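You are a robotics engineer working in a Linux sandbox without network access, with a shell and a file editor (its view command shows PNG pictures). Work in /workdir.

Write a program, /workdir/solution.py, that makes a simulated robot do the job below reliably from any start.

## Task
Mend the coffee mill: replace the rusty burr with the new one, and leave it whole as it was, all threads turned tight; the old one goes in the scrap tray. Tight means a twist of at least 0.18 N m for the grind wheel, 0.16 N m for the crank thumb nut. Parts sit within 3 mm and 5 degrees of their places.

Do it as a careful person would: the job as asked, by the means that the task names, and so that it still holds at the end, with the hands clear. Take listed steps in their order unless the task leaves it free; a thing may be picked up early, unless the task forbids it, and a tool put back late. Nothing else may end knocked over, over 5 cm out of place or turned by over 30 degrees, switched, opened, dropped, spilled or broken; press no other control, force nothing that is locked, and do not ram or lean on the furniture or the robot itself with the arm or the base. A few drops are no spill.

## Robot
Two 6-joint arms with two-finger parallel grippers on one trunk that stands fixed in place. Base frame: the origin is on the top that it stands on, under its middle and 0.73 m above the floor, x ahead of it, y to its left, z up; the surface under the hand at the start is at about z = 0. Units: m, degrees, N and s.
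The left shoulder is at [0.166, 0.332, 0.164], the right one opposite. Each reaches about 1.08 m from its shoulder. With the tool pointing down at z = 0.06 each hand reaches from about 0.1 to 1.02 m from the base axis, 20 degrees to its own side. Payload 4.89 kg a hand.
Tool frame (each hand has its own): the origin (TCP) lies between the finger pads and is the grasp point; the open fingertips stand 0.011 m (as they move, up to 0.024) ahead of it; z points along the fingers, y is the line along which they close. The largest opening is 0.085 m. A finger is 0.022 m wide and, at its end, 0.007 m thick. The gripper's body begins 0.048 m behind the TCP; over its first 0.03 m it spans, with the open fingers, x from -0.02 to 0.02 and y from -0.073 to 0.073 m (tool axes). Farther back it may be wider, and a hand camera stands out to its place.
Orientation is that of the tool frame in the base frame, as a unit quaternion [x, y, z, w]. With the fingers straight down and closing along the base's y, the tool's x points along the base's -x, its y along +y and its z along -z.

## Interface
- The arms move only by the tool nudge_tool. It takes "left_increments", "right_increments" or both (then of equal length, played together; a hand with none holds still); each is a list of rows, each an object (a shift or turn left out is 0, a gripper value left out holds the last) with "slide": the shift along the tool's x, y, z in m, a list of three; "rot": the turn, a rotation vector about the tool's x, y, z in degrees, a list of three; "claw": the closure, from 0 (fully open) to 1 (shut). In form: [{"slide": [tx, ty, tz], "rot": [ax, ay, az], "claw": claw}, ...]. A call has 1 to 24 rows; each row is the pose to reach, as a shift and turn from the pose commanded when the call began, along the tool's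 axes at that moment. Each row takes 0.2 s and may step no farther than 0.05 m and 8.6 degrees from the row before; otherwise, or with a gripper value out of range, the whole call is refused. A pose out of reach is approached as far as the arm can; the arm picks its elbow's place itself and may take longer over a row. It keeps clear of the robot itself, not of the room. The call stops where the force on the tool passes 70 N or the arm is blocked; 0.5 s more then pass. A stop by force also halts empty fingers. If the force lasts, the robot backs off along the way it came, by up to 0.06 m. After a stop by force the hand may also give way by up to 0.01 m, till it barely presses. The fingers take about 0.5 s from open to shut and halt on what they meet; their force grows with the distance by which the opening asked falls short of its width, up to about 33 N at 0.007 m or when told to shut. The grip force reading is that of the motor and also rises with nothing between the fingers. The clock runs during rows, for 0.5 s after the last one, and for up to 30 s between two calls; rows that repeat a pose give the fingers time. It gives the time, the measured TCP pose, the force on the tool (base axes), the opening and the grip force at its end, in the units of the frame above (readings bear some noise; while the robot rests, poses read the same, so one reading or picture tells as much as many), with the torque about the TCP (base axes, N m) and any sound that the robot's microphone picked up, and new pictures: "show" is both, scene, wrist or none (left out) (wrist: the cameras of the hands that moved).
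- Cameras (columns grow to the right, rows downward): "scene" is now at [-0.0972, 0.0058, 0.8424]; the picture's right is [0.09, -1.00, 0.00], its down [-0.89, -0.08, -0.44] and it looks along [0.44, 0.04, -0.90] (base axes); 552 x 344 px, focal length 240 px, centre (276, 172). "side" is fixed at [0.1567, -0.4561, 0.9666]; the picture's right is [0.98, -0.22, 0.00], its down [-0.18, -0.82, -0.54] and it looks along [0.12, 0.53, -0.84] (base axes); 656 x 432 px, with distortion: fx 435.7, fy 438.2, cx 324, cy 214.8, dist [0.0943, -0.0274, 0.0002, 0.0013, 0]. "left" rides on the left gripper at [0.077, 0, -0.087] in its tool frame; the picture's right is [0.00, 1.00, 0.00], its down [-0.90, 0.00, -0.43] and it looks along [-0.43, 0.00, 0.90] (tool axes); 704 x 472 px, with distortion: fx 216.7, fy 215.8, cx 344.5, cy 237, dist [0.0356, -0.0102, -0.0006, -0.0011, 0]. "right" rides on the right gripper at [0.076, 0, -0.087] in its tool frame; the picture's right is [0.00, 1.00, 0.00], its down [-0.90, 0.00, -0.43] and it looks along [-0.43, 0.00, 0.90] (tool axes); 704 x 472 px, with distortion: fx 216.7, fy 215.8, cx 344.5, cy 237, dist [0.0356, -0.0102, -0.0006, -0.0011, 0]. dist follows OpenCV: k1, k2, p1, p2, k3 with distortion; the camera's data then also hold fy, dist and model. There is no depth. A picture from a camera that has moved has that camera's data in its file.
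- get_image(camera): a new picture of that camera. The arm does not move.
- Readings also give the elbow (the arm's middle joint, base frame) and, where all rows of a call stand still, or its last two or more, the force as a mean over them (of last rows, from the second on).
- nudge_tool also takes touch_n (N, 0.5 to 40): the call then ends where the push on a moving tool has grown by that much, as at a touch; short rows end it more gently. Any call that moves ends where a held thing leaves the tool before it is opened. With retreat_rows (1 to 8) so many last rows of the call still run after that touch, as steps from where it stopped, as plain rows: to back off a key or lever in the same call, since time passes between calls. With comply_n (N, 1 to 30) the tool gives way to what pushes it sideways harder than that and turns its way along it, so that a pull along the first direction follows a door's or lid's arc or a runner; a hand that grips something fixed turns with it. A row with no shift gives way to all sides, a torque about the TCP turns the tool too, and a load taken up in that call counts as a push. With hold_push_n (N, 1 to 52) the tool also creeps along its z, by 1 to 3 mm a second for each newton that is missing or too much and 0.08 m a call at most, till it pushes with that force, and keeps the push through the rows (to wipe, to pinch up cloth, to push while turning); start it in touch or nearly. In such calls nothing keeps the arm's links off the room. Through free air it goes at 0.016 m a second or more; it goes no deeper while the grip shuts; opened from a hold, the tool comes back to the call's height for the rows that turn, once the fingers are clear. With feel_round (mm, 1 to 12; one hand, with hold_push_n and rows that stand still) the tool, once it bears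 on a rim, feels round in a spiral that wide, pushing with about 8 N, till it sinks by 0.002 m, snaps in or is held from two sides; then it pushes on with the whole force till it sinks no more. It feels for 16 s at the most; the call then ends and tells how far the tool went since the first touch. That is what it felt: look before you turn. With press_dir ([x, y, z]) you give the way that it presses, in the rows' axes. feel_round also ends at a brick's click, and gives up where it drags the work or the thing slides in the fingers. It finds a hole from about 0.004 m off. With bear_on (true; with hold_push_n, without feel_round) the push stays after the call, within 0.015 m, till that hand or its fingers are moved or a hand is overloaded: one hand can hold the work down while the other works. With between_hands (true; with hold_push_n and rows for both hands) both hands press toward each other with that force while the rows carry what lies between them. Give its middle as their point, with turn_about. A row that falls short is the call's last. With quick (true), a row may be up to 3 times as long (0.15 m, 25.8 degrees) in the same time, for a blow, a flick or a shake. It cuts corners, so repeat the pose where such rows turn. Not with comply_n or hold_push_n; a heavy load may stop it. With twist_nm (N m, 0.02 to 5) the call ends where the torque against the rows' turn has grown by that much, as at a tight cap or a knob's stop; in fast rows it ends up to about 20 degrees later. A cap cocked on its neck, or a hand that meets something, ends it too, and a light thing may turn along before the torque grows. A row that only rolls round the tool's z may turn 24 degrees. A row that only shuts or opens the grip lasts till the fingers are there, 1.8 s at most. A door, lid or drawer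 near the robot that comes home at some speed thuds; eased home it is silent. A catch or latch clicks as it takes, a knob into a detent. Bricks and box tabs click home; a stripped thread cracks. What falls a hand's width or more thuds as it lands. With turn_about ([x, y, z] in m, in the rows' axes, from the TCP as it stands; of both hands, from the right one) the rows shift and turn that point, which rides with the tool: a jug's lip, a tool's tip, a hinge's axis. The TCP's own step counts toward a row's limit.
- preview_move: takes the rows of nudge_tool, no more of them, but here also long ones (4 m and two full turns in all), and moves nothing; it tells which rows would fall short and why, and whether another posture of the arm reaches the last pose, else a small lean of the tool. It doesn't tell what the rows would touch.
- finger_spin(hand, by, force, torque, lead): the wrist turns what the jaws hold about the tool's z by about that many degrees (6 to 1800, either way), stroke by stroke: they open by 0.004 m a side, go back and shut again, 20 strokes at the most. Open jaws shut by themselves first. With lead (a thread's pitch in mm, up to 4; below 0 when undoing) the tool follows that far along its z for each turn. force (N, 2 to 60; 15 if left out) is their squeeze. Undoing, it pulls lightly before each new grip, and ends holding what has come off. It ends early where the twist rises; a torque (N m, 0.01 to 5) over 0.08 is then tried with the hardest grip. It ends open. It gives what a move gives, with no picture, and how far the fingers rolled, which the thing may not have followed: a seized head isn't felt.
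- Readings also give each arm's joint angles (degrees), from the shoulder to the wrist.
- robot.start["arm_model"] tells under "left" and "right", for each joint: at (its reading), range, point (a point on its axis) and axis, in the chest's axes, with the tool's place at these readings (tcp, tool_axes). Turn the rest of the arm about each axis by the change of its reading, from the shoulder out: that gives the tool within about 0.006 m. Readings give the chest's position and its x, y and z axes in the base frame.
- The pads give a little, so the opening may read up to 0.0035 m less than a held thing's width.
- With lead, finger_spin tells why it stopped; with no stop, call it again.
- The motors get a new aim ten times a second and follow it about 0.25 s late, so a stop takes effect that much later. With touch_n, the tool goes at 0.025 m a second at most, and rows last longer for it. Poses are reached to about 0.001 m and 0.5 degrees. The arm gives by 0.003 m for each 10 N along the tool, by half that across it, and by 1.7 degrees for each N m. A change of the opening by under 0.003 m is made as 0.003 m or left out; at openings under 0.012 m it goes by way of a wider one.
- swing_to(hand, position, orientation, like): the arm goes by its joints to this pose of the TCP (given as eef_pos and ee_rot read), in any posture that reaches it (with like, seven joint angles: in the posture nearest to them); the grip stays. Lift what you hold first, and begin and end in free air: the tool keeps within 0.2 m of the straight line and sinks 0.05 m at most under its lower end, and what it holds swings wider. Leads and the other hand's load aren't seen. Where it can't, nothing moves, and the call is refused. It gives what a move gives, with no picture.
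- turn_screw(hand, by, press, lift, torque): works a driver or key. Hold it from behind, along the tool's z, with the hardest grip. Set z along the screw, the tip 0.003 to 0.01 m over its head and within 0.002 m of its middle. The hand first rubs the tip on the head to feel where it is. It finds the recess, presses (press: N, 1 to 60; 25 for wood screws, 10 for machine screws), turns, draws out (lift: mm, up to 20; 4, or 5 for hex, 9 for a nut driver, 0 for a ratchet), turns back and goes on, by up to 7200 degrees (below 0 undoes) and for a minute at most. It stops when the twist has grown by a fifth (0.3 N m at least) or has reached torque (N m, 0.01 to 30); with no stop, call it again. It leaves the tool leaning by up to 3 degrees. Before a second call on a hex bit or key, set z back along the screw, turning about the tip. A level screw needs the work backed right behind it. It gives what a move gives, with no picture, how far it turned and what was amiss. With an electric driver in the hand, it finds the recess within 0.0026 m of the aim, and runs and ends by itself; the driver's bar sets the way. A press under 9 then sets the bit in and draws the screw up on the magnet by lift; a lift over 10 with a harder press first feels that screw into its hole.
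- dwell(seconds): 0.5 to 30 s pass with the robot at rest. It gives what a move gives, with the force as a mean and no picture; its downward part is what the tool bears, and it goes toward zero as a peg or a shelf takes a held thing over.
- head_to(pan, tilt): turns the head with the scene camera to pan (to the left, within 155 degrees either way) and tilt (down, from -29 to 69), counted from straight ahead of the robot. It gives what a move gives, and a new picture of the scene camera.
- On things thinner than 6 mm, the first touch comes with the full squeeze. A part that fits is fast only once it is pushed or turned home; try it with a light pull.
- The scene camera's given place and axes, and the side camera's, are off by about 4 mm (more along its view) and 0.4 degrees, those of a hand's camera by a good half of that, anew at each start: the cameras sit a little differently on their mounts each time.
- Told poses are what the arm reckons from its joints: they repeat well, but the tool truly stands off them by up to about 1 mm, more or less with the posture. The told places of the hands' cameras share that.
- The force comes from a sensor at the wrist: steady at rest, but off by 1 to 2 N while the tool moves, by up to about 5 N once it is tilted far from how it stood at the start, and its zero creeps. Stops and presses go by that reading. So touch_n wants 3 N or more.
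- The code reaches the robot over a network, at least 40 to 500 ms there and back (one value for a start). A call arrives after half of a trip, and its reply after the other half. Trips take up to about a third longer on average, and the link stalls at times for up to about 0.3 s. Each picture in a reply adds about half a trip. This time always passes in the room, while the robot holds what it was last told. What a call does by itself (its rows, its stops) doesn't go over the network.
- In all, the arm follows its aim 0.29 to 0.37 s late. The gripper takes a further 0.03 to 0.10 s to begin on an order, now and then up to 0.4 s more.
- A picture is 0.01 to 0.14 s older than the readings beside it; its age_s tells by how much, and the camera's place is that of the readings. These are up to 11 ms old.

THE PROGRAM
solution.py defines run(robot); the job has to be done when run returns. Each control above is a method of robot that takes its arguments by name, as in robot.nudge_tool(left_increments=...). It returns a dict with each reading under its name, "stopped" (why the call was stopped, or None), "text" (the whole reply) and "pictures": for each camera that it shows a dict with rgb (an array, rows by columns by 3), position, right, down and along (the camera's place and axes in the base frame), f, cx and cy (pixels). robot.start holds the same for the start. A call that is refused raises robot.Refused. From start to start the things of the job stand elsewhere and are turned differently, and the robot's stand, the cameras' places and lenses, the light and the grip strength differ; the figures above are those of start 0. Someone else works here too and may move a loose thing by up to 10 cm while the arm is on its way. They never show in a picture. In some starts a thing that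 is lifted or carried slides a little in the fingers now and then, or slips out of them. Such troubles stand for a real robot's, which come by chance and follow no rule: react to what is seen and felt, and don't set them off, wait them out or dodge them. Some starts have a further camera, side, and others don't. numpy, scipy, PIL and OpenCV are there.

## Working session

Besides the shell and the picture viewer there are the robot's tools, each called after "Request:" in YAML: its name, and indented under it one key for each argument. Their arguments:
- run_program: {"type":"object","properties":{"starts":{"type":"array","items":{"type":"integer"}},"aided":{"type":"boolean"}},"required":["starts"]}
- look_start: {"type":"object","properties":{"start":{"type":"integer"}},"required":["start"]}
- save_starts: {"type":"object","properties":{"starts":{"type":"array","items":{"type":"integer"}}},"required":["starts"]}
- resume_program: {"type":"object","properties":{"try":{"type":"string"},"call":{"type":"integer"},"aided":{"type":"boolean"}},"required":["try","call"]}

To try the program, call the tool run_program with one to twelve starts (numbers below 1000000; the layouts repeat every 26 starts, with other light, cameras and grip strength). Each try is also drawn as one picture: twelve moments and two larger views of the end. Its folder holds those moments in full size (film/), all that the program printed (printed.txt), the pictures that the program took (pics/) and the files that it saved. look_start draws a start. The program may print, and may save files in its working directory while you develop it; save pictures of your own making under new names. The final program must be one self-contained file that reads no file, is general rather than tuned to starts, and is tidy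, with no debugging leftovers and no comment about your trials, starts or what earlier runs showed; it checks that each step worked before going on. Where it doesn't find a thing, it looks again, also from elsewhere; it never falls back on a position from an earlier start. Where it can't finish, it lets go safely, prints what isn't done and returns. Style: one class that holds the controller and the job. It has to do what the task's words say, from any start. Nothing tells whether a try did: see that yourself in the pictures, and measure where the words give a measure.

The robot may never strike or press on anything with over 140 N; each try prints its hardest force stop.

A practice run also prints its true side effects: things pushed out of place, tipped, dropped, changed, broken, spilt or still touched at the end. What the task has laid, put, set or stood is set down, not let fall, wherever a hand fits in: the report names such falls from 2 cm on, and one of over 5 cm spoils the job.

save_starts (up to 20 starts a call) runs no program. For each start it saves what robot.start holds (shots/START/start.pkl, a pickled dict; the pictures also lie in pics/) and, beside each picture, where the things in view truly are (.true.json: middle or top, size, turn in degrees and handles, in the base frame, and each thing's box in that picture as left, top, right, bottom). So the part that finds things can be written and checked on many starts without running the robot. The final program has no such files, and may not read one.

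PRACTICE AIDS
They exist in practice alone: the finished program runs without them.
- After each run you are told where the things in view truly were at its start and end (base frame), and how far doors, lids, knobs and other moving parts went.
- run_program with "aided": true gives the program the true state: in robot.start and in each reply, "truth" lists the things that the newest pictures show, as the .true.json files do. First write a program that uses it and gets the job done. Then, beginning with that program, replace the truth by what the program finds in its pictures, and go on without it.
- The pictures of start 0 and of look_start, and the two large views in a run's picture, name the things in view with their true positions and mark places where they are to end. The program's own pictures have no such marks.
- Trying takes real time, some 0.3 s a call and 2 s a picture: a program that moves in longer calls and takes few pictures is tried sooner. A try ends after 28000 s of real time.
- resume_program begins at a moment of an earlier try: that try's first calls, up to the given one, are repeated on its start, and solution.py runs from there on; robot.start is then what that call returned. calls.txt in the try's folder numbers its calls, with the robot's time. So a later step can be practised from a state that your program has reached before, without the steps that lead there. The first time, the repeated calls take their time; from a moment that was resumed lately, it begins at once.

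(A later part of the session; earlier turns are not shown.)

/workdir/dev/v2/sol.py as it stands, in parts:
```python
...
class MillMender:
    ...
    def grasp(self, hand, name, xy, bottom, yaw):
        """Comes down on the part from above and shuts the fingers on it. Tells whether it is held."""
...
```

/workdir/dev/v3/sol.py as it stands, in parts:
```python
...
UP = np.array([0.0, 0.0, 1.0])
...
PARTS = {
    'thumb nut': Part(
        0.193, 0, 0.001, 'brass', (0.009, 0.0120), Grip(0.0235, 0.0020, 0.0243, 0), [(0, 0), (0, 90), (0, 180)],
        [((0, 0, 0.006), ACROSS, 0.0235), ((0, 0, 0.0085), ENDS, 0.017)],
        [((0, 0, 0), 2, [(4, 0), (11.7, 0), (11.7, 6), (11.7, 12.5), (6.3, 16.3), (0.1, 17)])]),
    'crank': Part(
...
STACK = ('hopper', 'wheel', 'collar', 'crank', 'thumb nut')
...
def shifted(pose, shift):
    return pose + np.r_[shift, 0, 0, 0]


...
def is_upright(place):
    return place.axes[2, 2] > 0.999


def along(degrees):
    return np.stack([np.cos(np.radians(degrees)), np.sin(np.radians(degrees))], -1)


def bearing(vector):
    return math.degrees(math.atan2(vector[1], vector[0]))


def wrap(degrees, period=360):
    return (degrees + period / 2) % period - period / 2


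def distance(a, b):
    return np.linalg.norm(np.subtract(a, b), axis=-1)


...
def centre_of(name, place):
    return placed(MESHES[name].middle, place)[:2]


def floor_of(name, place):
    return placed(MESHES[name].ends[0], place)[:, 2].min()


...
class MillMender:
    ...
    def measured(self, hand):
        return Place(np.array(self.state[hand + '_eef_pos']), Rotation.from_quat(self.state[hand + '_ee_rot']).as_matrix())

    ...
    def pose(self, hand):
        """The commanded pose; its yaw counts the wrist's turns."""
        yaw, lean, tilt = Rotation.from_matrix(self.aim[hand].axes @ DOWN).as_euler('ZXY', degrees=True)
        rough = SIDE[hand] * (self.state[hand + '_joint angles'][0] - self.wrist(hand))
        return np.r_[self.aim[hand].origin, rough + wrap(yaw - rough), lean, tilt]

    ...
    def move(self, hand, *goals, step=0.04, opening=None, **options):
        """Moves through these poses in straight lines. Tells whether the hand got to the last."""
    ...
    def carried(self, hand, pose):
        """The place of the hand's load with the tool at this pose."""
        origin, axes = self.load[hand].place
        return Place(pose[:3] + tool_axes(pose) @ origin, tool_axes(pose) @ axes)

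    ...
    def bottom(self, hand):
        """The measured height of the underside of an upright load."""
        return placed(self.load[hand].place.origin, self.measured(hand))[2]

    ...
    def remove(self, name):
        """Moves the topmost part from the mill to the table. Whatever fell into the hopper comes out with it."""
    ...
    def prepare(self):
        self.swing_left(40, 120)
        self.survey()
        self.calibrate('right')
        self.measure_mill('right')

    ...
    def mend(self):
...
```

```bash
cd /workdir; cat > dev/v3/aid.py <<'EOF'


import json, sys, time, traceback
TN = {'thumb nut': 'crank thumb nut', 'crank': 'mill crank', 'collar': 'lock collar', 'wheel': 'grind wheel', 'hopper': 'mill hopper',
      'rusty burr': 'rusty burr', 'new burr': 'new burr'}
SKIP = ('nudge', 'move', 'rise', 'call', 'look', 'look_from', 'look_from_any', '<listcomp>', '<lambda>', '<genexpr>', 'mend', 'run', 'wrapped', 'probe')


def callers():
    fr = sys._getframe(1); names = []; part = ''
    while fr and fr.f_code.co_name != 'run':
        if fr.f_code.co_name not in SKIP and fr.f_code.co_name not in names[-1:]: names.append(fr.f_code.co_name)
        if not part and isinstance(fr.f_locals.get('name'), str) and fr.f_locals.get('name') in TN: part = fr.f_locals['name']
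        fr = fr.f_back
    return names, part


class Spy:
    def __init__(self, robot):
        self._r = robot; self.n = 0; self.start = robot.start; self.Refused = robot.Refused; self.log = open('calls.log', 'w'); self.last = None; self.t = 0; self.cpu = time.process_time(); self.odd = 0
    def __getattr__(self, k):
        f = getattr(self._r, k)
        def call(**kw):
            cpu = time.process_time() - self.cpu
            if cpu > 2: self.log.write('# cpu %.1f %s\n' % (cpu, callers()))
            r = f(**kw); self.n += 1; self.last = r
            if k in ('nudge_tool', 'swing_to'):
                h = kw.get('hand') or ('right' if 'right_increments' in kw else 'left')
                names, part = callers(); g = lambda v: ' '.join('%g' % x for x in v); self.t = r['time']
                extra = [l for l in r['text'].split('\n') if not l.startswith(('time:', 'left_', 'right_', 'chest', 'head pan', 'stops so far', 'hardest press')) and 'joints allow' not in l]
                self.log.write('%d t%.0f %s %s %s [%s] F[%s] M[%s] w%.1f j %.0f %.0f %.0f %s\n' % (self.n, r['time'], part, '<'.join(names[:3]), h[0], g(r[h + '_eef_pos']), g(r[h + '_force']), g(r[h + '_moment']), r[h + '_width'] * 1000, *[r[h + '_joint angles'][i] for i in (0, 1, 6)], ' | '.join(extra)[:200]))
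                self.log.flush()
                odd = [l for l in extra if 'by as much as was asked' not in l and 'torque grew' not in l]
                if odd and self.odd < 12:
                    self.odd += 1
                    print('!', self.n, part, '<'.join(names[:3]), ' | '.join(odd).replace('approached as far as the arm can', '')[:130])
            self.cpu = time.process_time()
            return r
        return call


def tilt_of(place):
    return math.degrees(math.acos(np.clip(place.axes[2, 2], -1, 1)))


class Watched(MillMender):
    PROBE = True
    def __init__(self, robot):
        super().__init__(robot); self.T = {}; self.out = open('views.jsonl', 'w'); self.held = set(); self.ref = None; self.fresh = set()
    def note(self, s, show=False):
        self.robot.log.write('# %s\n' % s); self.robot.log.flush()
        if show: print(self.robot.n, s)
    def hub(self, name):
        t = self.T[TN[name]]
        return np.array(t['centre'][:2]) - (0.05 * along(t['yaw']) if name == 'crank' else 0)
    def look(self, hand, tag=None):
        view = super().look(hand); truth = self.robot.last.get('truth', []); names, part = callers()
        loads = [TN[n.name] for n in self.load.values() if n]
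        self.held |= set(loads)
        for t in truth:
            c = t.get('centre', t.get('top')); o = self.T.get(t['name'])
            if o and t['name'] not in self.held and distance(c[:2], o.get('centre', o.get('top'))[:2]) > 0.008 and 'drawer' not in t['name']:
                self.note('MOVED %s %s %s -> %s %s tilt %s' % (t['name'], o.get('centre', o.get('top')), o.get('yaw'), c, t.get('yaw'), t.get('tilt')), True)
            self.T[t['name']] = t
            if t['name'] not in loads: self.held.discard(t['name'])
        self.out.write(json.dumps({'n': self.robot.n, 'hand': hand, 'tag': tag or [n for n in names if n not in ('look_down', 'view_mill')][0], 'part': part, 'load': self.load[hand] and self.load[hand].name, 'pos': list(self.state[hand + '_eef_pos']), 'rot': list(self.state[hand + '_ee_rot']),
                                   'width': self.state[hand + '_width'], 'mount': self.mounting[hand].tolist(), 'wood': self.wood[hand].tolist(), 'truth': truth}) + '\n'); self.out.flush()
        return view
    def probe(self, hand, tag):
        if not self.PROBE or not self.load[hand] or not self.T or not self.load[hand].proper: return
        name = self.load[hand].name
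        self.look(hand, tag); t = self.T[TN[name]]; p, R = self.measured(hand)
        local = R.T @ (np.r_[self.hub(name), t['centre'][2]] - p) * 1000; yaw = wrap(t['yaw'] - self.pose(hand)[3])
        if tag == 'gripped': self.ref = local, t['tilt'], yaw
        slid = abs(local - self.ref[0]).max() > 1.8 or abs(t['tilt'] - self.ref[1]) > 2.5 or abs(wrap(yaw - self.ref[2])) > 3
        self.note('%s %s %s inhand %s (was %s) tilt %s dyaw %.0f' % ('SLID' if slid else '', name, tag, local.round(1), self.ref[0].round(1), t['tilt'], wrap(yaw - self.ref[2])), slid)
        if slid: self.ref = local, t['tilt'], yaw
    def take(self, hand, name, place, grasp):
        ok = super().take(hand, name, place, grasp)
        if not grasp.proper: self.note('pinch %s %s w%.0f -> %s' % (name, (grasp.pose * [1000, 1000, 1000, 1, 1, 1]).round().astype(int), grasp.width * 1000, ok), True)
        if ok: self.probe(hand, 'gripped')
        elif grasp.proper: self.note('no grip on %s' % name, True)
        return ok
    def holds(self, hand):
        load = self.load[hand]; ok = super().holds(hand)
        if load and not ok: self.note('LOST %s at %s in %s' % (load.name, self.pose(hand)[:3].round(3), callers()[0][1:3]), True)
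        return ok
    def lift_off(self, hand):
        self.probe(hand, 'gripped'); return super().lift_off(hand)
    def slide_on(self, hand):
        self.probe(hand, 'hover'); n = self.robot.n; part = PARTS[self.load[hand].name]; ok = super().slide_on(hand)
        self.note('slide_on %s calls %d bottom %.4f' % (ok, self.robot.n - n, self.bottom(hand) - part.seat - 6 * part.pitch if self.load[hand] else 0), not ok); return ok
    def screw_on(self, hand):
        part = PARTS[self.load[hand].name]; ok = super().screw_on(hand)
        self.note('screw_on %s Mz %.2f bottom %.4f' % (ok, self.state[hand + '_moment'][2], self.bottom(hand) - part.seat if self.load[hand] else 0), not ok); return ok
    def set_down(self, hand, pose):
        load = self.load[hand]
        self.note('set_down %s %s tilt %.0f' % (load.name, (pose * [1000, 1000, 1000, 1, 1, 1]).round().astype(int), tilt_of(self.carried(hand, pose))), not load.proper)
        return super().set_down(hand, pose)
    def calibrate(self, hand):
        super().calibrate(hand); self.note('mount %s' % (self.mounting[hand] * 1000).round(1))
    def survey(self):
        super().survey()
        cv2.imwrite('room.png', np.clip(np.hstack([self.bare_room[::-1, ::-1], self.table_room[::-1, ::-1]]) * 1500, 0, 255).astype(np.uint8))
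    def measure_mill(self, hand):
        super().measure_mill(hand); b = self.T.get('coffee mill body')
        if not b: return
        top = None
        for n in ('rusty burr', 'new burr') + STACK:
            if TN[n] in self.T and 0.1 < self.T[TN[n]]['foot_top_z'][0] < 0.205 and distance(self.hub(n), b['centre'][:2]) < 0.006: top = n
        e = (self.mill - b['centre'][:2]) * 1000; d = wrap(self.mill_yaw - b['yaw'])
        self.note('mill err %s yaw %.1f top %s / %s' % (e.round(1), d, self.top, top), abs(e).max() > 2 or abs(d) > 4 or top != self.top)
    def inspect(self, hand, name, xy, floor, half, expected):
        place = super().inspect(hand, name, xy, floor, half, expected)
        self.note('inspect %s %s %.3f share %s -> %s' % (name, xy.round(3), floor, ' '.join(SHARES), place and centre_of(name, place).round(3))); SHARES.clear()
        return place
    def find(self, hand, name):
        n = self.robot.n; place = super().find(hand, name)
        if self.T:
            t = self.T.get(TN[name])
            if not place:
                self.note('NOT FOUND %s (true %s) calls %d' % (name, t and (t['centre'], t['tilt']), self.robot.n - n), True); return place
            up = is_upright(place)
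            e = (place.origin[:2] - self.hub(name) if up else centre_of(name, place) - t['centre'][:2]) * 1000
            d = wrap(bearing(place.axes[:, 0]) - t['yaw'], PARTS[name].period) if PARTS[name].period and up else 0
            self.note('found %s at %s err %s yaw %.1f floor %.3f/%.3f tilt %.0f/%s calls %d' % (name, centre_of(name, place).round(3), e.round(1), d, floor_of(name, place), t['foot_top_z'][0], tilt_of(place), t['tilt'], self.robot.n - n),
                      abs(e).max() > 2 or abs(d) > 3 or t['tilt'] > 5 or not up or abs(floor_of(name, place) - t['foot_top_z'][0]) > 0.002 or self.robot.n - n > 25)
        return place


SHARES = []
_best_place, _colour_share = best_place, colour_share
def best_place(*a):
    place, share = _best_place(*a); SHARES.append('%.2f/%.0f' % (share, tilt_of(place))); return place, share
def colour_share(*a):
    share = _colour_share(*a); SHARES.append('c%.2f' % share); return share


def run(robot):
    try:
        Watched(Spy(robot)).mend()
    except Exception:
        print(traceback.format_exc()[-700:])
EOF
cat dev/v3/sol.py dev/v3/aid.py > solution.py; python -c "import solution"; ls runs | tail -5; cat dev/t/ds.py
```

```text
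022_start111
022_start113
022_start115
022_start119
022_start120
import sys; sys.path.insert(0,'/workdir/dev'); sys.path.insert(0,'/workdir/dev/v2')
import glob, pickle, json, os
import geo, vis
from geo import views, sheet, TN, load
from vis import hub
from collections import defaultdict
from col import tones
from sol import *
np.set_printoptions(suppress=True,precision=2,linewidth=170)
_R={}
def mkview(v):
    if 'mount' in v:
        w=vis.mk(v,np.array(v['mount'])); return View(w['img'],tones(w['rgb'])-np.float32(v['wood']),w['position'],w['axes'],(w['f'],w['fy'],w['cx'],w['cy'],*w['dist']))
    w=vis.mkc(v); t=tones(w['rgb']); k=(v['run'],v['hand'])
    if k not in _R:
        q=tones(load(next(views(v['run'],hand=v['hand']))['file'])['rgb'])[:260]; _R[k]=np.median(q[(q[...,2]>0.15)&(q[...,0]>3.5)],0)
    return View(w['img'],t-_R[k],w['position'],w['axes'],(w['f'],w['fy'],w['cx'],w['cy'],*w['dist']))
def true_top(T):
    c=np.array(T['coffee mill body']['centre'][:2]); top=None
    for n in ('rusty burr','new burr')+STACK:
        t=T.get(TN[n])
        if t and t['foot_top_z'][0]>0.1 and t['foot_top_z'][0]<0.205 and distance(hub({'T':T},n),c)<0.006: top=n
    return top
```

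Request:
run_program:
  starts: [130]
  aided: true

```text
start 130: the program ran to its end; ended at 160 s after 93 calls; force stops 0; side effects: none; picture: runs/023_start130/film.png
truly, at the start (base frame, m): coffee mill body middle [0.273, 0.167, 0.102], turned -110.0 degrees; new burr middle [0.251, -0.239, 0.02], turned -114.0 degrees; mill hopper middle [0.273, 0.167, 0.133], turned -110.0 degrees; lock collar middle [0.273, 0.167, 0.176], turned -110.0 degrees; mill crank middle [0.256, 0.121, 0.203], turned -110.0 degrees; grind wheel middle [0.273, 0.167, 0.168], turned -110.0 degrees; crank thumb nut middle [0.273, 0.167, 0.201], turned -110.0 degrees; rusty burr middle [0.273, 0.167, 0.119], turned -110.0 degrees; cmill scrap top [0.236, 0.407, 0.004], turned -73.0 degrees; coffee mill leaflet middle [0.656, 0.07, 0.133], turned -92.0 degrees
truly, at the end (base frame, m): coffee mill body middle [0.273, 0.167, 0.102], turned -110.0 degrees; new burr middle [0.251, -0.239, 0.02], turned -114.0 degrees; mill hopper middle [0.273, 0.167, 0.133], turned -110.0 degrees; lock collar middle [0.273, 0.167, 0.177], turned -109.0 degrees; mill crank middle [0.255, 0.119, 0.2], turned -110.0 degrees; grind wheel middle [0.273, 0.167, 0.168], turned -109.0 degrees; crank thumb nut middle [0.249, -0.051, 0.009], turned -133.0 degrees; rusty burr middle [0.273, 0.167, 0.119], turned -110.0 degrees; cmill scrap top [0.236, 0.407, 0.004], turned -73.0 degrees; blue parts tray middle [0.251, -0.239, 0.006], turned -114.0 degrees; coffee mill drawer middle [0.254, 0.174, 0.028], slid to 0.0 (shut 0.0, open 0.06); coffee mill leaflet middle [0.656, 0.07, 0.133], turned -92.0 degrees
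truly, parts that move: coffee mill drawer slides from 0 (shut) to 60 (open) mm: 0 at the start, 0 to 0 on the way, 0 at the end
^^^^^^^^^
  File "solution.py", line 1018, in lay_aside
    return self.set_down(hand, self.free_spot(hand))
           ~~~~~~~~~~~~~^^^^^^^^^^^^^^^^^^^^^^^^^^^^
  File "solution.py", line 1379, in set_down
    return super().set_down(hand, pose)
           ~~~~~~~~~~~~~~~~^^^^^^^^^^^^
  File "solution.py", line 1013, in set_down
    self.let_go(hand, load.width)
    ~~~~~~~~~~~^^^^^^^^^^^^^^^^^^
  File "solution.py", line 996, in let_go
    self.move(hand, back, *[shifted(back, (height - back[2]) * UP)] * (height > back[2]), step=0.015)
                           ~~~~~~~~~~~~~~~~~~~~~~~~~~~~~~~~~~~~~~~~~^~~~~~~~~~~~~~~~~~~~
TypeError: can't multiply sequence by non-int of type 'numpy.bool'
```

```bash
cd /workdir; python - <<'EOF'
import re
s=open('dev/v3/sol.py').read()
s=s.replace("""        self.move(hand, back, *[shifted(back, (height - back[2]) * UP)] * (height > back[2]), step=0.015)
""","""        goals = [back, shifted(back, (height - back[2]) * UP)] if height > back[2] else [back]
        self.move(hand, *goals, step=0.015)
""")
open('dev/v3/sol.py','w').write(s)
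EOF
cat dev/v3/sol.py dev/v3/aid.py > solution.py; cat runs/023_start130/calls.log | cut -c1-200 | head -90
```

```text
1 t2  swing_left<prepare l [0.4517 0.575 0.42] F[-1.2 1.2 -0.5] M[-0.18 -0.19 0] w85.2 j -40 -12 0 
2 t4  swing_left<prepare l [-0.025 0.8329 0.4202] F[-0.9 0.7 -0.7] M[-0.08 -0.13 -0.02] w85.2 j -120 -11 -0 
3 t8  travel<survey<prepare r [0.4977 -0.3404 0.3998] F[-0.5 0.6 0.4] M[-0.09 -0.07 0] w60.3 j -7 -9 -7 
5 t12  travel<survey<prepare r [0.4559 0.1202 0.3996] F[-1.1 0.1 -0.2] M[0 -0.17 0] w60.3 j 42 24 42 
7 t14  travel<survey<prepare r [0.3174 -0.0401 0.3993] F[-0.6 0.5 -0.3] M[-0.08 -0.06 0] w60.3 j 39 -7 39 
9 t18  travel<view_mill<calibrate r [0.3214 0.1044 0.3193] F[-0.7 0 -0.1] M[0 -0.11 0] w60.3 j 50 11 100 
10 t19  travel<view_mill<calibrate r [0.3219 0.1035 0.2598] F[-0.4 0.5 0] M[-0.07 -0.05 0.01] w60.3 j 50 12 100 
12 t21  travel<calibrate<prepare r [0.3216 0.1042 0.3197] F[-0.5 0.6 -0.3] M[-0.08 -0.07 0] w60.3 j 50 11 100 
13 t22  travel<calibrate<prepare r [0.3209 0.1064 0.3298] F[-0.9 0.9 -0.2] M[-0.13 -0.13 -0.01] w60.3 j 50 11 100 
15 t24  travel<calibrate<prepare r [0.3016 0.1294 0.3197] F[-0.9 -0.5 0.5] M[0.02 -0.12 -0.07] w60.3 j 41 7 91 
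16 t26  travel<calibrate<prepare r [0.3021 0.1289 0.2598] F[-1 -0.4 0.2] M[0.01 -0.14 -0.07] w60.3 j 41 9 91 
18 t27  travel<calibrate<prepare r [0.3015 0.1289 0.3205] F[-0.6 -0.3 0] M[0.02 -0.06 -0.05] w60.3 j 41 7 91 
19 t32  travel<calibrate<prepare r [0.2716 0.1653 0.3199] F[-0.6 -0.1 -0.4] M[0.01 -0.11 0.01] w60.3 j 58 16 -12 
20 t34  travel<calibrate<prepare r [0.2716 0.1658 0.2605] F[-1.3 0.7 0.1] M[-0.1 -0.19 0.01] w60.3 j 58 17 -12 
22 t36  travel<calibrate<prepare r [0.2713 0.1656 0.3192] F[-0.8 0.3 0.1] M[-0.04 -0.12 -0.01] w60.3 j 58 16 -12 
23 t40  travel<calibrate<prepare r [0.2712 0.1657 0.3193] F[-0.4 0.5 -0.3] M[-0.07 -0.06 0] w60.3 j 58 16 -132 
24 t41  travel<calibrate<prepare r [0.2721 0.1652 0.2603] F[-0.3 0.9 0.1] M[-0.13 -0.05 0.01] w60.3 j 58 17 -132 
# mount [ 2.1  2.  -3.3  1.9 -0.9 -2.2]
26 t43  travel<view_mill<measure_mill r [0.2719 0.1651 0.3201] F[-0.4 0.3 -0.4] M[-0.04 -0.05 0] w60.3 j 58 16 -132 
27 t48  travel<view_mill<measure_mill r [0.3041 0.1286 0.3196] F[-1.4 0.3 0.2] M[-0.06 -0.2 0.01] w60.3 j 53 13 16 
28 t51  travel<view_mill<measure_mill r [0.3209 0.1062 0.3197] F[-0.1 1.1 0.3] M[-0.16 -0.02 -0.01] w60.3 j 50 11 101 
29 t53  travel<view_mill<measure_mill r [0.3211 0.1064 0.2596] F[-0.3 0.9 0.3] M[-0.12 -0.05 0.01] w60.3 j 50 12 101 
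# mill err [ 0.3 -0.4] yaw -0.5 top thumb nut / thumb nut
31 t56 thumb nut travel<take<take_off r [0.2727 0.1668 0.2411] F[-0.3 0.1 -0.2] M[0.01 -0.05 0] w38.4 j 58 17 166 
32 t58 thumb nut take<take_off<remove r [0.2733 0.1668 0.2189] F[-1.2 0.3 -0.1] M[-0.03 -0.17 0] w38.4 j 58 18 166 
33 t59 thumb nut jaws<take<take_off r [0.2731 0.167 0.2193] F[-2 1.2 0.8] M[-0.04 -0.12 -0.03] w22.8 j 58 18 166 
#  thumb nut gripped inhand [ 0.  -0.2 18.3] (was [ 0.  -0.2 18.3]) tilt 0 dyaw 0
35 t64 thumb nut roll<unscrew<take_off r [0.2729 0.1667 0.2202] F[-3.7 0.5 1] M[-0.15 -0.17 -0.02] w22.8 j 58 18 -166 
36 t65 thumb nut jaws<unscrew<take_off r [0.274 0.1669 0.2201] F[-0.7 0.6 -0.4] M[-0.08 -0.09 0.01] w35.1 j 58 18 -166 
37 t69 thumb nut roll<unscrew<take_off r [0.2737 0.1668 0.2193] F[-1 0.4 -0.1] M[-0.06 -0.14 0] w35.1 j 58 18 166 
38 t70 thumb nut jaws<unscrew<take_off r [0.2733 0.167 0.2194] F[-2.4 1.8 -0.3] M[-0.02 -0.12 0.02] w23.7 j 58 18 166 
39 t74 thumb nut roll<unscrew<take_off r [0.2729 0.1666 0.2208] F[-3.8 0 -0.2] M[-0.11 -0.16 -0.02] w22.8 j 58 18 -166 
40 t75 thumb nut jaws<unscrew<take_off r [0.2734 0.1667 0.221] F[-0.3 1 -0.1] M[-0.13 -0.05 0] w35.1 j 58 18 -166 
41 t79 thumb nut roll<unscrew<take_off r [0.2734 0.1667 0.2208] F[-0.5 0.5 0.1] M[-0.07 -0.07 0] w35.1 j 58 18 166 
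42 t80 thumb nut jaws<unscrew<take_off r [0.2733 0.1668 0.2209] F[-1.2 1.3 0.8] M[-0.11 -0.07 0.01] w23.7 j 58 18 166 
43 t84 thumb nut roll<unscrew<take_off r [0.2734 0.1668 0.2217] F[-0.1 0.4 0.3] M[-0.08 -0.04 -0.03] w23.7 j 58 18 -166 
44 t86 thumb nut jaws<unscrew<take_off r [0.2734 0.1668 0.2217] F[-0.5 0.3 0] M[-0.05 -0.07 -0.01] w34.8 j 58 18 -166 
45 t90 thumb nut roll<unscrew<take_off r [0.2733 0.1668 0.2218] F[0 0.3 0.2] M[-0.04 0.01 0.01] w34.8 j 58 18 166 
46 t91 thumb nut jaws<unscrew<take_off r [0.2735 0.1667 0.2219] F[0.6 0.1 0.8] M[-0.07 -0.09 0.01] w24.0 j 58 18 166 
47 t95 thumb nut roll<unscrew<take_off r [0.2732 0.1668 0.2226] F[-0.6 0.5 -0.4] M[-0.05 -0.1 -0.02] w24.0 j 58 18 -166 
48 t96 thumb nut jaws<unscrew<take_off r [0.2732 0.1668 0.2226] F[-0.6 0.5 -0.6] M[-0.07 -0.09 0] w34.8 j 58 18 -166 
49 t100 thumb nut roll<unscrew<take_off r [0.2732 0.1669 0.2222] F[-0.3 0.5 -0.2] M[-0.06 -0.04 0] w34.8 j 58 18 166 
50 t101 thumb nut jaws<unscrew<take_off r [0.2734 0.1668 0.2223] F[-0.1 0.1 0.2] M[-0.02 -0.05 0] w23.7 j 58 18 166 
51 t105 thumb nut roll<unscrew<take_off r [0.2735 0.1668 0.2233] F[-0.5 0.3 0.4] M[-0.05 -0.09 -0.02] w23.7 j 58 18 -166 
52 t107 thumb nut jaws<unscrew<take_off r [0.2735 0.1669 0.2232] F[-0.6 0.3 0.3] M[-0.05 -0.09 0.01] w34.8 j 58 18 -166 
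53 t110 thumb nut roll<unscrew<take_off r [0.2737 0.1664 0.2235] F[-0.4 0.2 0.7] M[-0.03 -0.07 -0.01] w34.8 j 58 18 166 
54 t112 thumb nut jaws<unscrew<take_off r [0.2734 0.1665 0.2235] F[-1.9 0.7 0.9] M[-0.05 -0.08 -0.01] w22.8 j 58 18 166 
55 t116 thumb nut roll<unscrew<take_off r [0.2731 0.1665 0.2247] F[-0.3 -0.3 0.2] M[-0.01 -0.09 -0.03] w22.8 j 58 18 -166 
56 t117 thumb nut jaws<unscrew<take_off r [0.2731 0.1665 0.2246] F[-0.3 0.2 -0.1] M[-0.03 -0.04 0] w35.1 j 58 18 -166 
57 t121 thumb nut roll<unscrew<take_off r [0.2738 0.1666 0.2242] F[-0.4 0.4 -0.2] M[-0.05 -0.05 0] w35.1 j 58 18 166 
58 t122 thumb nut jaws<unscrew<take_off r [0.2736 0.1667 0.2244] F[-1.5 0.9 0.4] M[0 -0.03 0.02] w23.7 j 58 18 166 
59 t126 thumb nut roll<unscrew<take_off r [0.2735 0.1668 0.2254] F[-0.6 0.3 0.2] M[-0.03 -0.08 0] w23.1 j 58 18 -166 
60 t128 thumb nut unscrew<take_off<remove r [0.2733 0.1668 0.2314] F[-0.1 0.3 -0.5] M[-0.05 -0.01 -0.01] w23.1 j 58 18 -166 
#  thumb nut gripped inhand [-0.  -0.4 17.4] (was [-0.  -0.4 17.4]) tilt 0 dyaw 0
62 t130 thumb nut lower<lift_off<take_off r [0.2732 0.1666 0.2378] F[-0.6 0.2 -0.6] M[-0.02 -0.09 0] w23.1 j 58 18 -166 
# set_down thumb nut [250 -50  46  44   0   0] tilt 0
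88 t146 thumb nut travel<set_down<lay_aside r [0.2732 0.1664 0.2797] F[-0.6 0.4 -0.6] M[-0.05 -0.09 0] w23.1 j 58 17 -166 
89 t151 thumb nut travel<set_down<lay_aside r [0.2558 -0.0236 0.2802] F[-0.1 0.9 -0.3] M[-0.13 -0.01 0] w23.1 j 46 -9 -21 
90 t152 thumb nut travel<set_down<lay_aside r [0.2501 -0.0497 0.2795] F[-1.1 0.3 0.2] M[-0.04 -0.15 0] w23.1 j 44 -12 0 
91 t155 thumb nut travel<set_down<lay_aside r [0.2499 -0.0503 0.0459] F[-0.5 0.8 0.4] M[-0.11 -0.08 0.01] w23.1 j 44 5 -0 
92 t159 thumb nut set_down<lay_aside<remove r [0.2494 -0.0508 0.0263] F[0.4 0.6 1.3] M[-0.03 0.01 0] w23.1 j 44 8 -0 stopped in row 13 (right hand): the force on the tool changed by as much as was ask
93 t160 thumb nut jaws<let_go<set_down r [0.2493 -0.0508 0.0263] F[0 0.5 0.7] M[-0.08 -0.01 0.01] w36.0 j 44 8 -0 
```

Request:
run_program:
  starts: [130]
  aided: true

```text
start 130: the program ran to its end; ended at 332 s after 193 calls; force stops 0; side effects: none; picture: runs/024_start130/film.png
truly, at the start (base frame, m): coffee mill body middle [0.273, 0.167, 0.102], turned -110.0 degrees; new burr middle [0.251, -0.239, 0.02], turned -114.0 degrees; mill hopper middle [0.273, 0.167, 0.133], turned -110.0 degrees; lock collar middle [0.273, 0.167, 0.176], turned -110.0 degrees; mill crank middle [0.256, 0.121, 0.203], turned -110.0 degrees; grind wheel middle [0.273, 0.167, 0.168], turned -110.0 degrees; crank thumb nut middle [0.273, 0.167, 0.201], turned -110.0 degrees; rusty burr middle [0.273, 0.167, 0.119], turned -110.0 degrees; cmill scrap top [0.236, 0.407, 0.004], turned -73.0 degrees; coffee mill leaflet middle [0.656, 0.07, 0.133], turned -92.0 degrees
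truly, at the end (base frame, m): coffee mill body middle [0.273, 0.167, 0.102], turned -110.0 degrees; new burr middle [0.251, -0.239, 0.02], turned -114.0 degrees; mill hopper middle [0.273, 0.167, 0.133], turned -110.0 degrees; lock collar middle [0.19, 0.001, 0.005], turned -123.0 degrees; mill crank middle [0.379, -0.059, 0.023], turned -147.0 degrees; grind wheel middle [0.273, 0.167, 0.177], turned 52.0 degrees; crank thumb nut middle [0.25, -0.049, 0.009], turned -134.0 degrees; rusty burr middle [0.273, 0.167, 0.119], turned -110.0 degrees; cmill scrap top [0.236, 0.407, 0.004], turned -73.0 degrees; coffee mill drawer middle [0.253, 0.174, 0.028], slid to 0.0 (shut 0.0, open 0.06); scrap tray middle [0.236, 0.407, 0.015], turned -73.0 degrees
truly, parts that move: coffee mill drawer slides from 0 (shut) to 60 (open) mm: 0 at the start, 0 to 0 on the way, 0 at the end
Stopped because there is no room for the wheel on the table. Not done: take the wheel off; take the hopper off; put the rusty burr in the scrap tray; measure the bare mill; put the new burr on; put the hopper on; put the wheel on; put the collar on; put the crank on; put the thumb nut on.
```

```bash
cd /workdir; grep -v "unscrew" runs/024_start130/calls.log | cut -c1-200 | sed -n 28,140p; ls runs/024_start130; sed -n 60,90p runs/024_start130/calls.txt | cut -c1-300
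```

```text
#  thumb nut gripped inhand [ 0.1 -0.4 17.6] (was [ 0.1 -0.4 17.6]) tilt 0 dyaw 0
62 t130 thumb nut lower<lift_off<take_off r [0.2731 0.1666 0.2377] F[-0.7 0.4 -0.8] M[-0.06 -0.11 -0.01] w23.1 j 58 18 -166 
# cpu 2.1 (['reaches', 'easiest', 'free_spot', 'lay_aside', 'remove'], 'thumb nut')
# set_down thumb nut [250 -50  46  44   0   0] tilt 0
88 t146 thumb nut travel<set_down<lay_aside r [0.2731 0.1665 0.28] F[-0.5 0.3 -0.6] M[-0.05 -0.09 0] w23.1 j 58 16 -166 
89 t151 thumb nut travel<set_down<lay_aside r [0.256 -0.0235 0.2797] F[-0.3 1.2 -0.3] M[-0.17 -0.04 0] w23.1 j 46 -9 -20 
90 t152 thumb nut travel<set_down<lay_aside r [0.2507 -0.0497 0.2801] F[-0.6 0.2 -0.1] M[-0.04 -0.08 -0.01] w23.1 j 44 -13 0 
91 t155 thumb nut travel<set_down<lay_aside r [0.2494 -0.0501 0.0459] F[-0.5 0.5 -0.1] M[-0.06 -0.09 0] w23.1 j 44 5 -0 
92 t159 thumb nut set_down<lay_aside<remove r [0.2498 -0.0497 0.0266] F[0.1 0.7 1.4] M[-0.08 -0.02 0.01] w23.1 j 44 8 -0 stopped in row 13 (right hand): the force on the tool changed by as much as was
93 t160 thumb nut jaws<let_go<set_down r [0.2497 -0.0497 0.0265] F[0.1 0.6 0.7] M[-0.07 0.01 0.01] w36.0 j 44 8 -0 
94 t162 thumb nut let_go<set_down<lay_aside r [0.2499 -0.0505 0.0563] F[-0.2 0.8 -0.4] M[-0.12 -0.05 -0.01] w36.0 j 44 4 -0 
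95 t163 thumb nut travel<view_mill<measure_mill r [0.2497 -0.0499 0.1797] F[-0.6 0.5 0] M[-0.07 -0.09 0] w36.0 j 44 -9 0 
96 t167 thumb nut travel<view_mill<measure_mill r [0.3226 0.1083 0.2594] F[-0.2 0.4 0.5] M[-0.05 -0.03 -0.02] w60.0 j 50 12 100 
# mill err [ 0.4 -1. ] yaw 0.0 top crank / crank
98 t172 crank travel<take<take_off r [0.273 0.1664 0.2393] F[-0.7 0.1 0.3] M[-0.01 -0.1 0] w35.1 j 58 18 -12 
99 t174 crank take<take_off<remove r [0.2733 0.1668 0.2076] F[-0.3 0.4 0.4] M[-0.05 -0.04 0] w35.1 j 58 19 -12 
100 t176 crank jaws<take<take_off r [0.2735 0.1667 0.2075] F[-0.4 0.7 0.4] M[-0.1 -0.06 0] w20.4 j 58 18 -12 
#  crank gripped inhand [0.8 0.1 7.5] (was [0.8 0.1 7.5]) tilt 4 dyaw 0
#  crank gripped inhand [0.8 0.1 7.5] (was [0.8 0.1 7.5]) tilt 4 dyaw 0
103 t179 crank lower<lift_off<take_off r [0.2737 0.1662 0.2385] F[0.1 0.5 -0.9] M[-0.01 0 -0.01] w20.4 j 58 17 -12 
# set_down crank [421 -34  46  32   0   0] tilt 0
105 t182 crank travel<set_down<lay_aside r [0.4214 -0.0333 0.2396] F[-0.9 0.3 -0.5] M[-0.02 -0.17 -0.01] w20.4 j 32 5 0 
106 t185 crank travel<set_down<lay_aside r [0.4221 -0.0336 0.046] F[-0.5 0.9 -0.6] M[-0.11 -0.13 0] w20.4 j 32 19 -0 
107 t188 crank set_down<lay_aside<remove r [0.4217 -0.0331 0.0257] F[-0.2 0.5 1.1] M[-0.05 -0.12 0.01] w20.4 j 32 21 -0 stopped in row 13 (right hand): the force on the tool changed by as much as was 
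108 t189 crank jaws<let_go<set_down r [0.4216 -0.0331 0.0257] F[-0.5 0.4 0.7] M[-0.05 -0.07 0] w33.3 j 32 21 -0 
109 t191 crank let_go<set_down<lay_aside r [0.4213 -0.0333 0.056] F[-0.5 0.2 -0.4] M[-0.04 -0.07 0] w33.3 j 32 18 -0 
110 t192 crank travel<view_mill<measure_mill r [0.4212 -0.0332 0.0804] F[-0.1 0.5 -0.3] M[-0.09 -0.01 -0.01] w33.3 j 32 15 -0 
111 t195 crank travel<view_mill<measure_mill r [0.3226 0.1081 0.2595] F[-0.3 0.5 0.4] M[-0.08 -0.04 -0.01] w60.3 j 51 12 101 
# mill err [ 0.6 -0.7] yaw 0.0 top collar / collar
113 t200 collar travel<take<take_off r [0.2734 0.1672 0.2399] F[0 -0.4 0.4] M[0.05 -0.02 -0.01] w38.4 j 58 18 -12 
114 t203 collar take<take_off<remove r [0.2734 0.1664 0.1981] F[-0.8 0.5 0.9] M[-0.07 -0.11 0] w38.4 j 58 19 -12 
115 t204 collar jaws<take<take_off r [0.2733 0.1665 0.1982] F[-0.8 0.9 0.9] M[-0.04 -0.02 0] w23.1 j 58 19 -12 
#  collar gripped inhand [-0.4  0.4 21.2] (was [-0.4  0.4 21.2]) tilt 0 dyaw 0
#  collar gripped inhand [-0.4  0.4 21.2] (was [-0.4  0.4 21.2]) tilt 0 dyaw 0
118 t208 collar lower<lift_off<take_off r [0.2733 0.1666 0.2378] F[-0.6 -0.3 0.2] M[0.04 -0.09 -0.02] w23.1 j 58 18 -12 
# set_down collar [190   0  46  55   0   0] tilt 0
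120 t211 collar travel<set_down<lay_aside r [0.1902 0.0005 0.2391] F[-0.5 0.5 -0.1] M[-0.08 -0.1 -0.01] w23.1 j 55 -8 0 
121 t214 collar travel<set_down<lay_aside r [0.1896 0.0002 0.0457] F[-0.3 0.3 0.3] M[-0.04 -0.05 0] w23.1 j 55 8 0 
122 t217 collar set_down<lay_aside<remove r [0.1898 0.0007 0.0262] F[-0.3 0.8 0.5] M[-0.1 -0.06 0] w23.1 j 55 11 0 stopped in row 12 (right hand): the force on the tool changed by as much as was asked
123 t218 collar jaws<let_go<set_down r [0.1898 0.0007 0.0262] F[-0.6 1 0.2] M[-0.15 -0.09 0] w36.0 j 55 11 0 
124 t220 collar let_go<set_down<lay_aside r [0.1896 0.0005 0.0564] F[-0.1 0.4 -0.2] M[-0.06 -0.02 0] w36.0 j 55 7 0 
125 t221 collar travel<view_mill<measure_mill r [0.1896 0.0003 0.0799] F[-0.5 0.8 0.1] M[-0.11 -0.07 -0.01] w36.0 j 55 4 0 
126 t225 collar travel<view_mill<measure_mill r [0.3233 0.107 0.2596] F[-0.5 0.8 0.1] M[-0.13 -0.07 0] w60.0 j 50 12 100 
# mill err [ 0.6 -0.9] yaw 0.0 top wheel / wheel
128 t228 wheel travel<take<take_off r [0.2743 0.166 0.2404] F[0.1 -0.2 0.2] M[0.03 0.01 -0.01] w48.0 j 58 17 166 
129 t231 wheel take<take_off<remove r [0.2737 0.1665 0.188] F[-0.4 0.3 0.8] M[-0.05 -0.06 -0.01] w48.0 j 58 19 166 
130 t233 wheel jaws<take<take_off r [0.2735 0.1666 0.1885] F[-0.6 0.9 0.9] M[-0.1 -0.12 0.02] w32.4 j 58 19 166 
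#  wheel gripped inhand [ 0.2 -0.6 20.5] (was [ 0.2 -0.6 20.5]) tilt 0 dyaw 0
#  wheel gripped inhand [-0.7 -0.2 21.1] (was [-0.7 -0.2 21.1]) tilt 0 dyaw 0
159 t308 wheel lower<lift_off<take_off r [0.2735 0.1663 0.2375] F[-0.6 0.7 -0.7] M[-0.12 -0.08 -0.01] w33.6 j 58 18 -166 
# cpu 2.1 (['reaches', 'easiest', 'free_spot', 'lay_aside', 'remove'], 'wheel')
190 t328  withdraw r [0.2735 0.1665 0.1973] F[-0.1 -0.7 0.9] M[0.05 -0.04 0] w33.6 j 58 19 -166 stopped in row 12 (right hand): the force on the tool changed by as much as was asked; the commanded pos
191 t330  jaws<let_go<withdraw r [0.2735 0.1665 0.1972] F[-0.2 -0.4 0.3] M[0.05 -0.03 0] w45.6 j 58 19 -166 
192 t331  let_go<withdraw r [0.2736 0.1667 0.2275] F[-0.4 -0.1 0.5] M[0 -0.05 0] w45.6 j 58 18 -166 
193 t332  withdraw r [0.2737 0.1659 0.3197] F[0 0.5 0.1] M[-0.09 0.01 -0.01] w45.6 j 58 16 -166 
calls.log
calls.txt
film
film.png
pics
printed.txt
room.png
solution.py
views.jsonl
60 127.9 s nudge_tool
61 128.1 s get_image
62 129.5 s nudge_tool
63 130.2 s preview_move
64 130.7 s preview_move
65 131.4 s preview_move
66 131.9 s preview_move
67 132.4 s preview_move
68 132.9 s preview_move
69 133.4 s preview_move
70 133.9 s preview_move
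71 134.4 s preview_move
72 134.9 s preview_move
73 135.3 s preview_move
74 135.8 s preview_move
75 136.3 s preview_move
76 136.8 s preview_move
77 137.3 s preview_move
78 139.7 s preview_move
79 140.1 s preview_move
80 140.6 s preview_move
81 141.1 s preview_move
82 141.6 s preview_move
83 142.1 s preview_move
84 142.6 s preview_move
85 143.1 s preview_move
86 143.6 s preview_move
87 144.1 s preview_move
88 145.7 s nudge_tool
89 150.8 s nudge_tool
90 152.3 s nudge_tool
```

View /workdir/runs/024_start130/film.png

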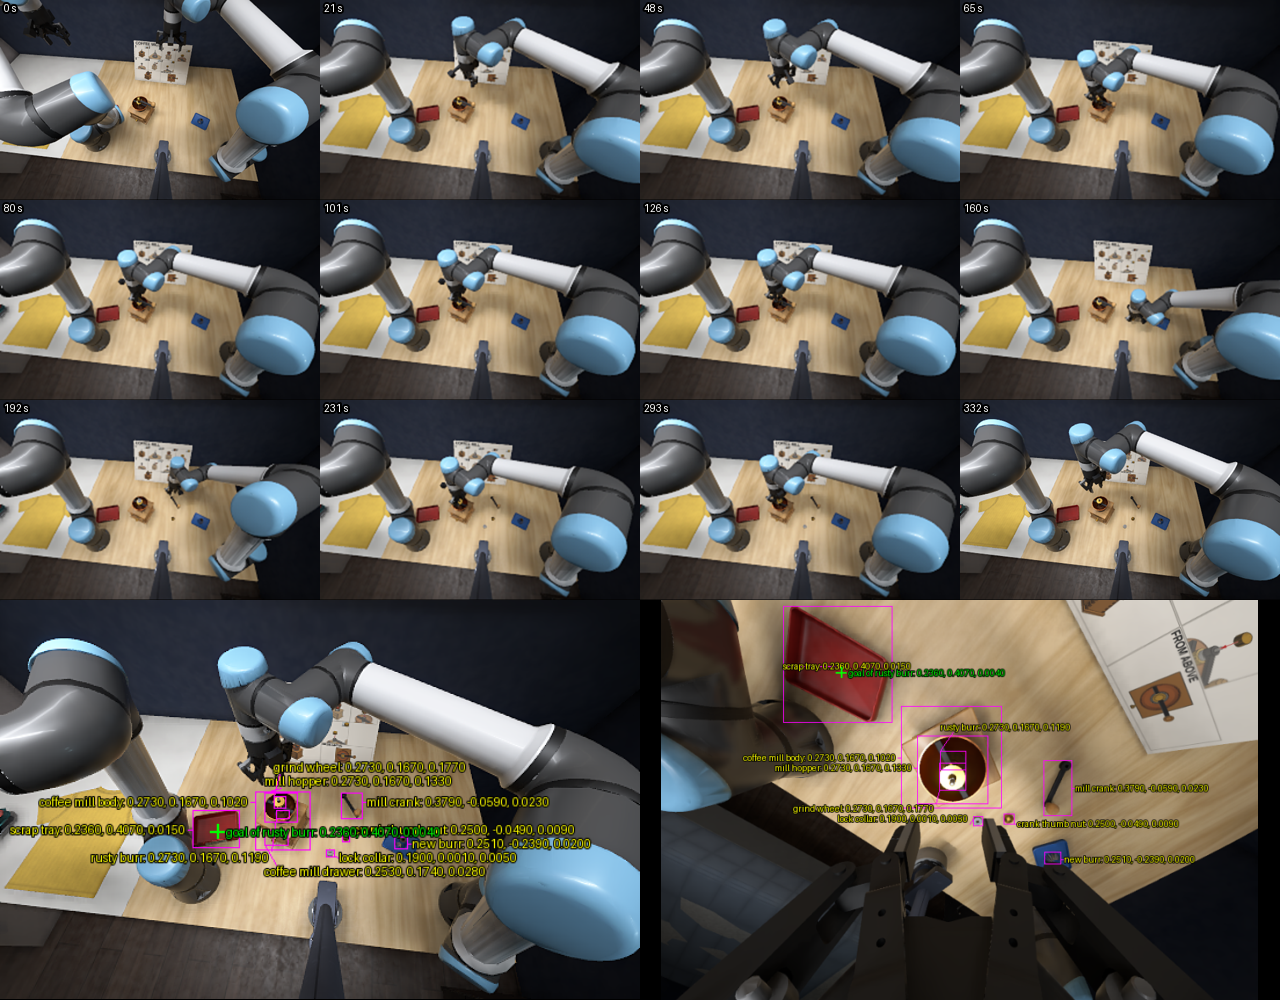

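```bash
cd /workdir; python - <<'EOF'
s=open('dev/v3/aid.py').read()
s=s.replace("""            self.cpu = time.process_time()
            return r
""","""            if k == 'preview_move' and 'fall short' in r['text']:
                self.log.write('%d preview %s %s\\n' % (self.n, callers()[0][2:4], ' | '.join(l for l in r['text'].split('\\n') if not l.startswith(('time:', 'left_', 'right_', 'chest', 'head pan', 'stops so far', 'hardest press')))[:400]))
            self.cpu = time.process_time()
            return r
""")
open('dev/v3/aid.py','w').write(s)
EOF
cat dev/v3/sol.py dev/v3/aid.py > solution.py; cat >> solution.py <<'EOF'

class One(Watched):
    def mend(self):
        self.prepare(); self.remove('thumb nut')
def run(robot):
    One(Spy(robot)).mend()
EOF
grep -n "def reaches" -A14 dev/v2/sol.py; cat dev/t/prev.py | head -40
```

```text
493:    def reaches(self, hand, position, yaw, tilt):
494-        """Tells whether the arm can come down to this pose without meeting the robot or the end of a joint."""
495-        here = np.r_[self.aim[hand][0], self.yaw_tilt(hand)]
496-        above = np.r_[position[:2], max(here[2], position[2] + 0.05), yaw, tilt]
497-        poses = [(pose[:3], frame(*pose[3:])) for pose in np.linspace(here, above, 5)[1:]]
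498-        rows = self.rows(hand, poses + [(position, frame(yaw, tilt))])
499-        return 'fall short' not in self.robot.preview_move(**{hand + '_increments': rows})['text']
500-
501-    def easiest(self, hand, poses, skip=None):
502-        """Of poses (position, yaw, tilt) in order of liking, the first in reach with enough leeway, else the roomiest."""
503-        poses = sorted(poses, key=lambda pose: -min(self.leeway(hand, *pose, skip), 0.01))
504-        return next((pose for pose in poses[:12] if self.reaches(hand, *pose)), poses[0])
505-
506-    def yaws_around(self, hand, xy):
507-        """Yaws all round, beginning with the one that points away from the robot."""

def run(robot):
    m = MillMender(robot); m.swing_left(40, 120); part = PARTS['new burr']
    m.move('right', np.array([0.31, -0.13, 0.26]), 50)
    def pv(p, yaw, tilt):
        y0, t0 = m.yaw_tilt('right'); s = m.aim['right'][0]
        poses = [((s + np.r_[p[:2], 0.2]) / 2, frame((y0 + yaw) / 2, tilt / 2)), (np.r_[p[:2], 0.2], frame(yaw, tilt)), (p, frame(yaw, tilt))]
        return robot.preview_move(right_increments=m.rows('right', poses))
    for yaw in (17, -28, 190):
        r = pv(m.tcp(part, np.array([0.22, -0.371]), 0.004, yaw), yaw, 30); print({k: v for k, v in r.items() if k != 'pictures'})
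    for tilt in (0, 30, 45):
      for r_ in (0.12, 0.15, 0.18, 0.22, 0.26, 0.30):
        xy = np.array([0.06 + r_, -0.42]); out = ''
        for yaw in range(-90, 91, 30):
            t = pv(m.tcp(part._replace(tilt=tilt), xy, 0.0, yaw), yaw, tilt)['text']; out += 'x' if 'short' in t else '.'
        print(tilt, r_, out, end=' | ')
```

Request:
run_program:
  starts: [130]
  aided: true

```text
start 130: the program ran to its end; ended at 166 s after 97 calls; force stops 0; side effects: none; picture: runs/025_start130/film.png
truly, at the start (base frame, m): coffee mill body middle [0.273, 0.167, 0.102], turned -110.0 degrees; new burr middle [0.251, -0.239, 0.02], turned -114.0 degrees; mill hopper middle [0.273, 0.167, 0.133], turned -110.0 degrees; lock collar middle [0.273, 0.167, 0.176], turned -110.0 degrees; mill crank middle [0.256, 0.121, 0.203], turned -110.0 degrees; grind wheel middle [0.273, 0.167, 0.168], turned -110.0 degrees; crank thumb nut middle [0.273, 0.167, 0.201], turned -110.0 degrees; rusty burr middle [0.273, 0.167, 0.119], turned -110.0 degrees; cmill scrap top [0.236, 0.407, 0.004], turned -73.0 degrees; coffee mill leaflet middle [0.656, 0.07, 0.133], turned -92.0 degrees
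truly, at the end (base frame, m): coffee mill body middle [0.273, 0.167, 0.102], turned -110.0 degrees; new burr middle [0.251, -0.239, 0.02], turned -114.0 degrees; mill hopper middle [0.273, 0.167, 0.133], turned -110.0 degrees; lock collar middle [0.273, 0.167, 0.177], turned -109.0 degrees; mill crank middle [0.255, 0.12, 0.2], turned -110.0 degrees; grind wheel middle [0.273, 0.167, 0.168], turned -109.0 degrees; crank thumb nut middle [0.25, -0.049, 0.009], turned -134.0 degrees; rusty burr middle [0.273, 0.167, 0.119], turned -110.0 degrees; cmill scrap top [0.236, 0.407, 0.004], turned -73.0 degrees; coffee mill drawer middle [0.254, 0.174, 0.028], slid to 0.0 (shut 0.0, open 0.06); coffee mill leaflet middle [0.656, 0.07, 0.133], turned -92.0 degrees; scrap tray middle [0.236, 0.407, 0.015], turned -73.0 degrees; blue parts tray middle [0.251, -0.239, 0.006], turned -114.0 degrees
truly, parts that move: coffee mill drawer slides from 0 (shut) to 60 (open) mm: 0 at the start, 0 to 0 on the way, 0 at the end
```

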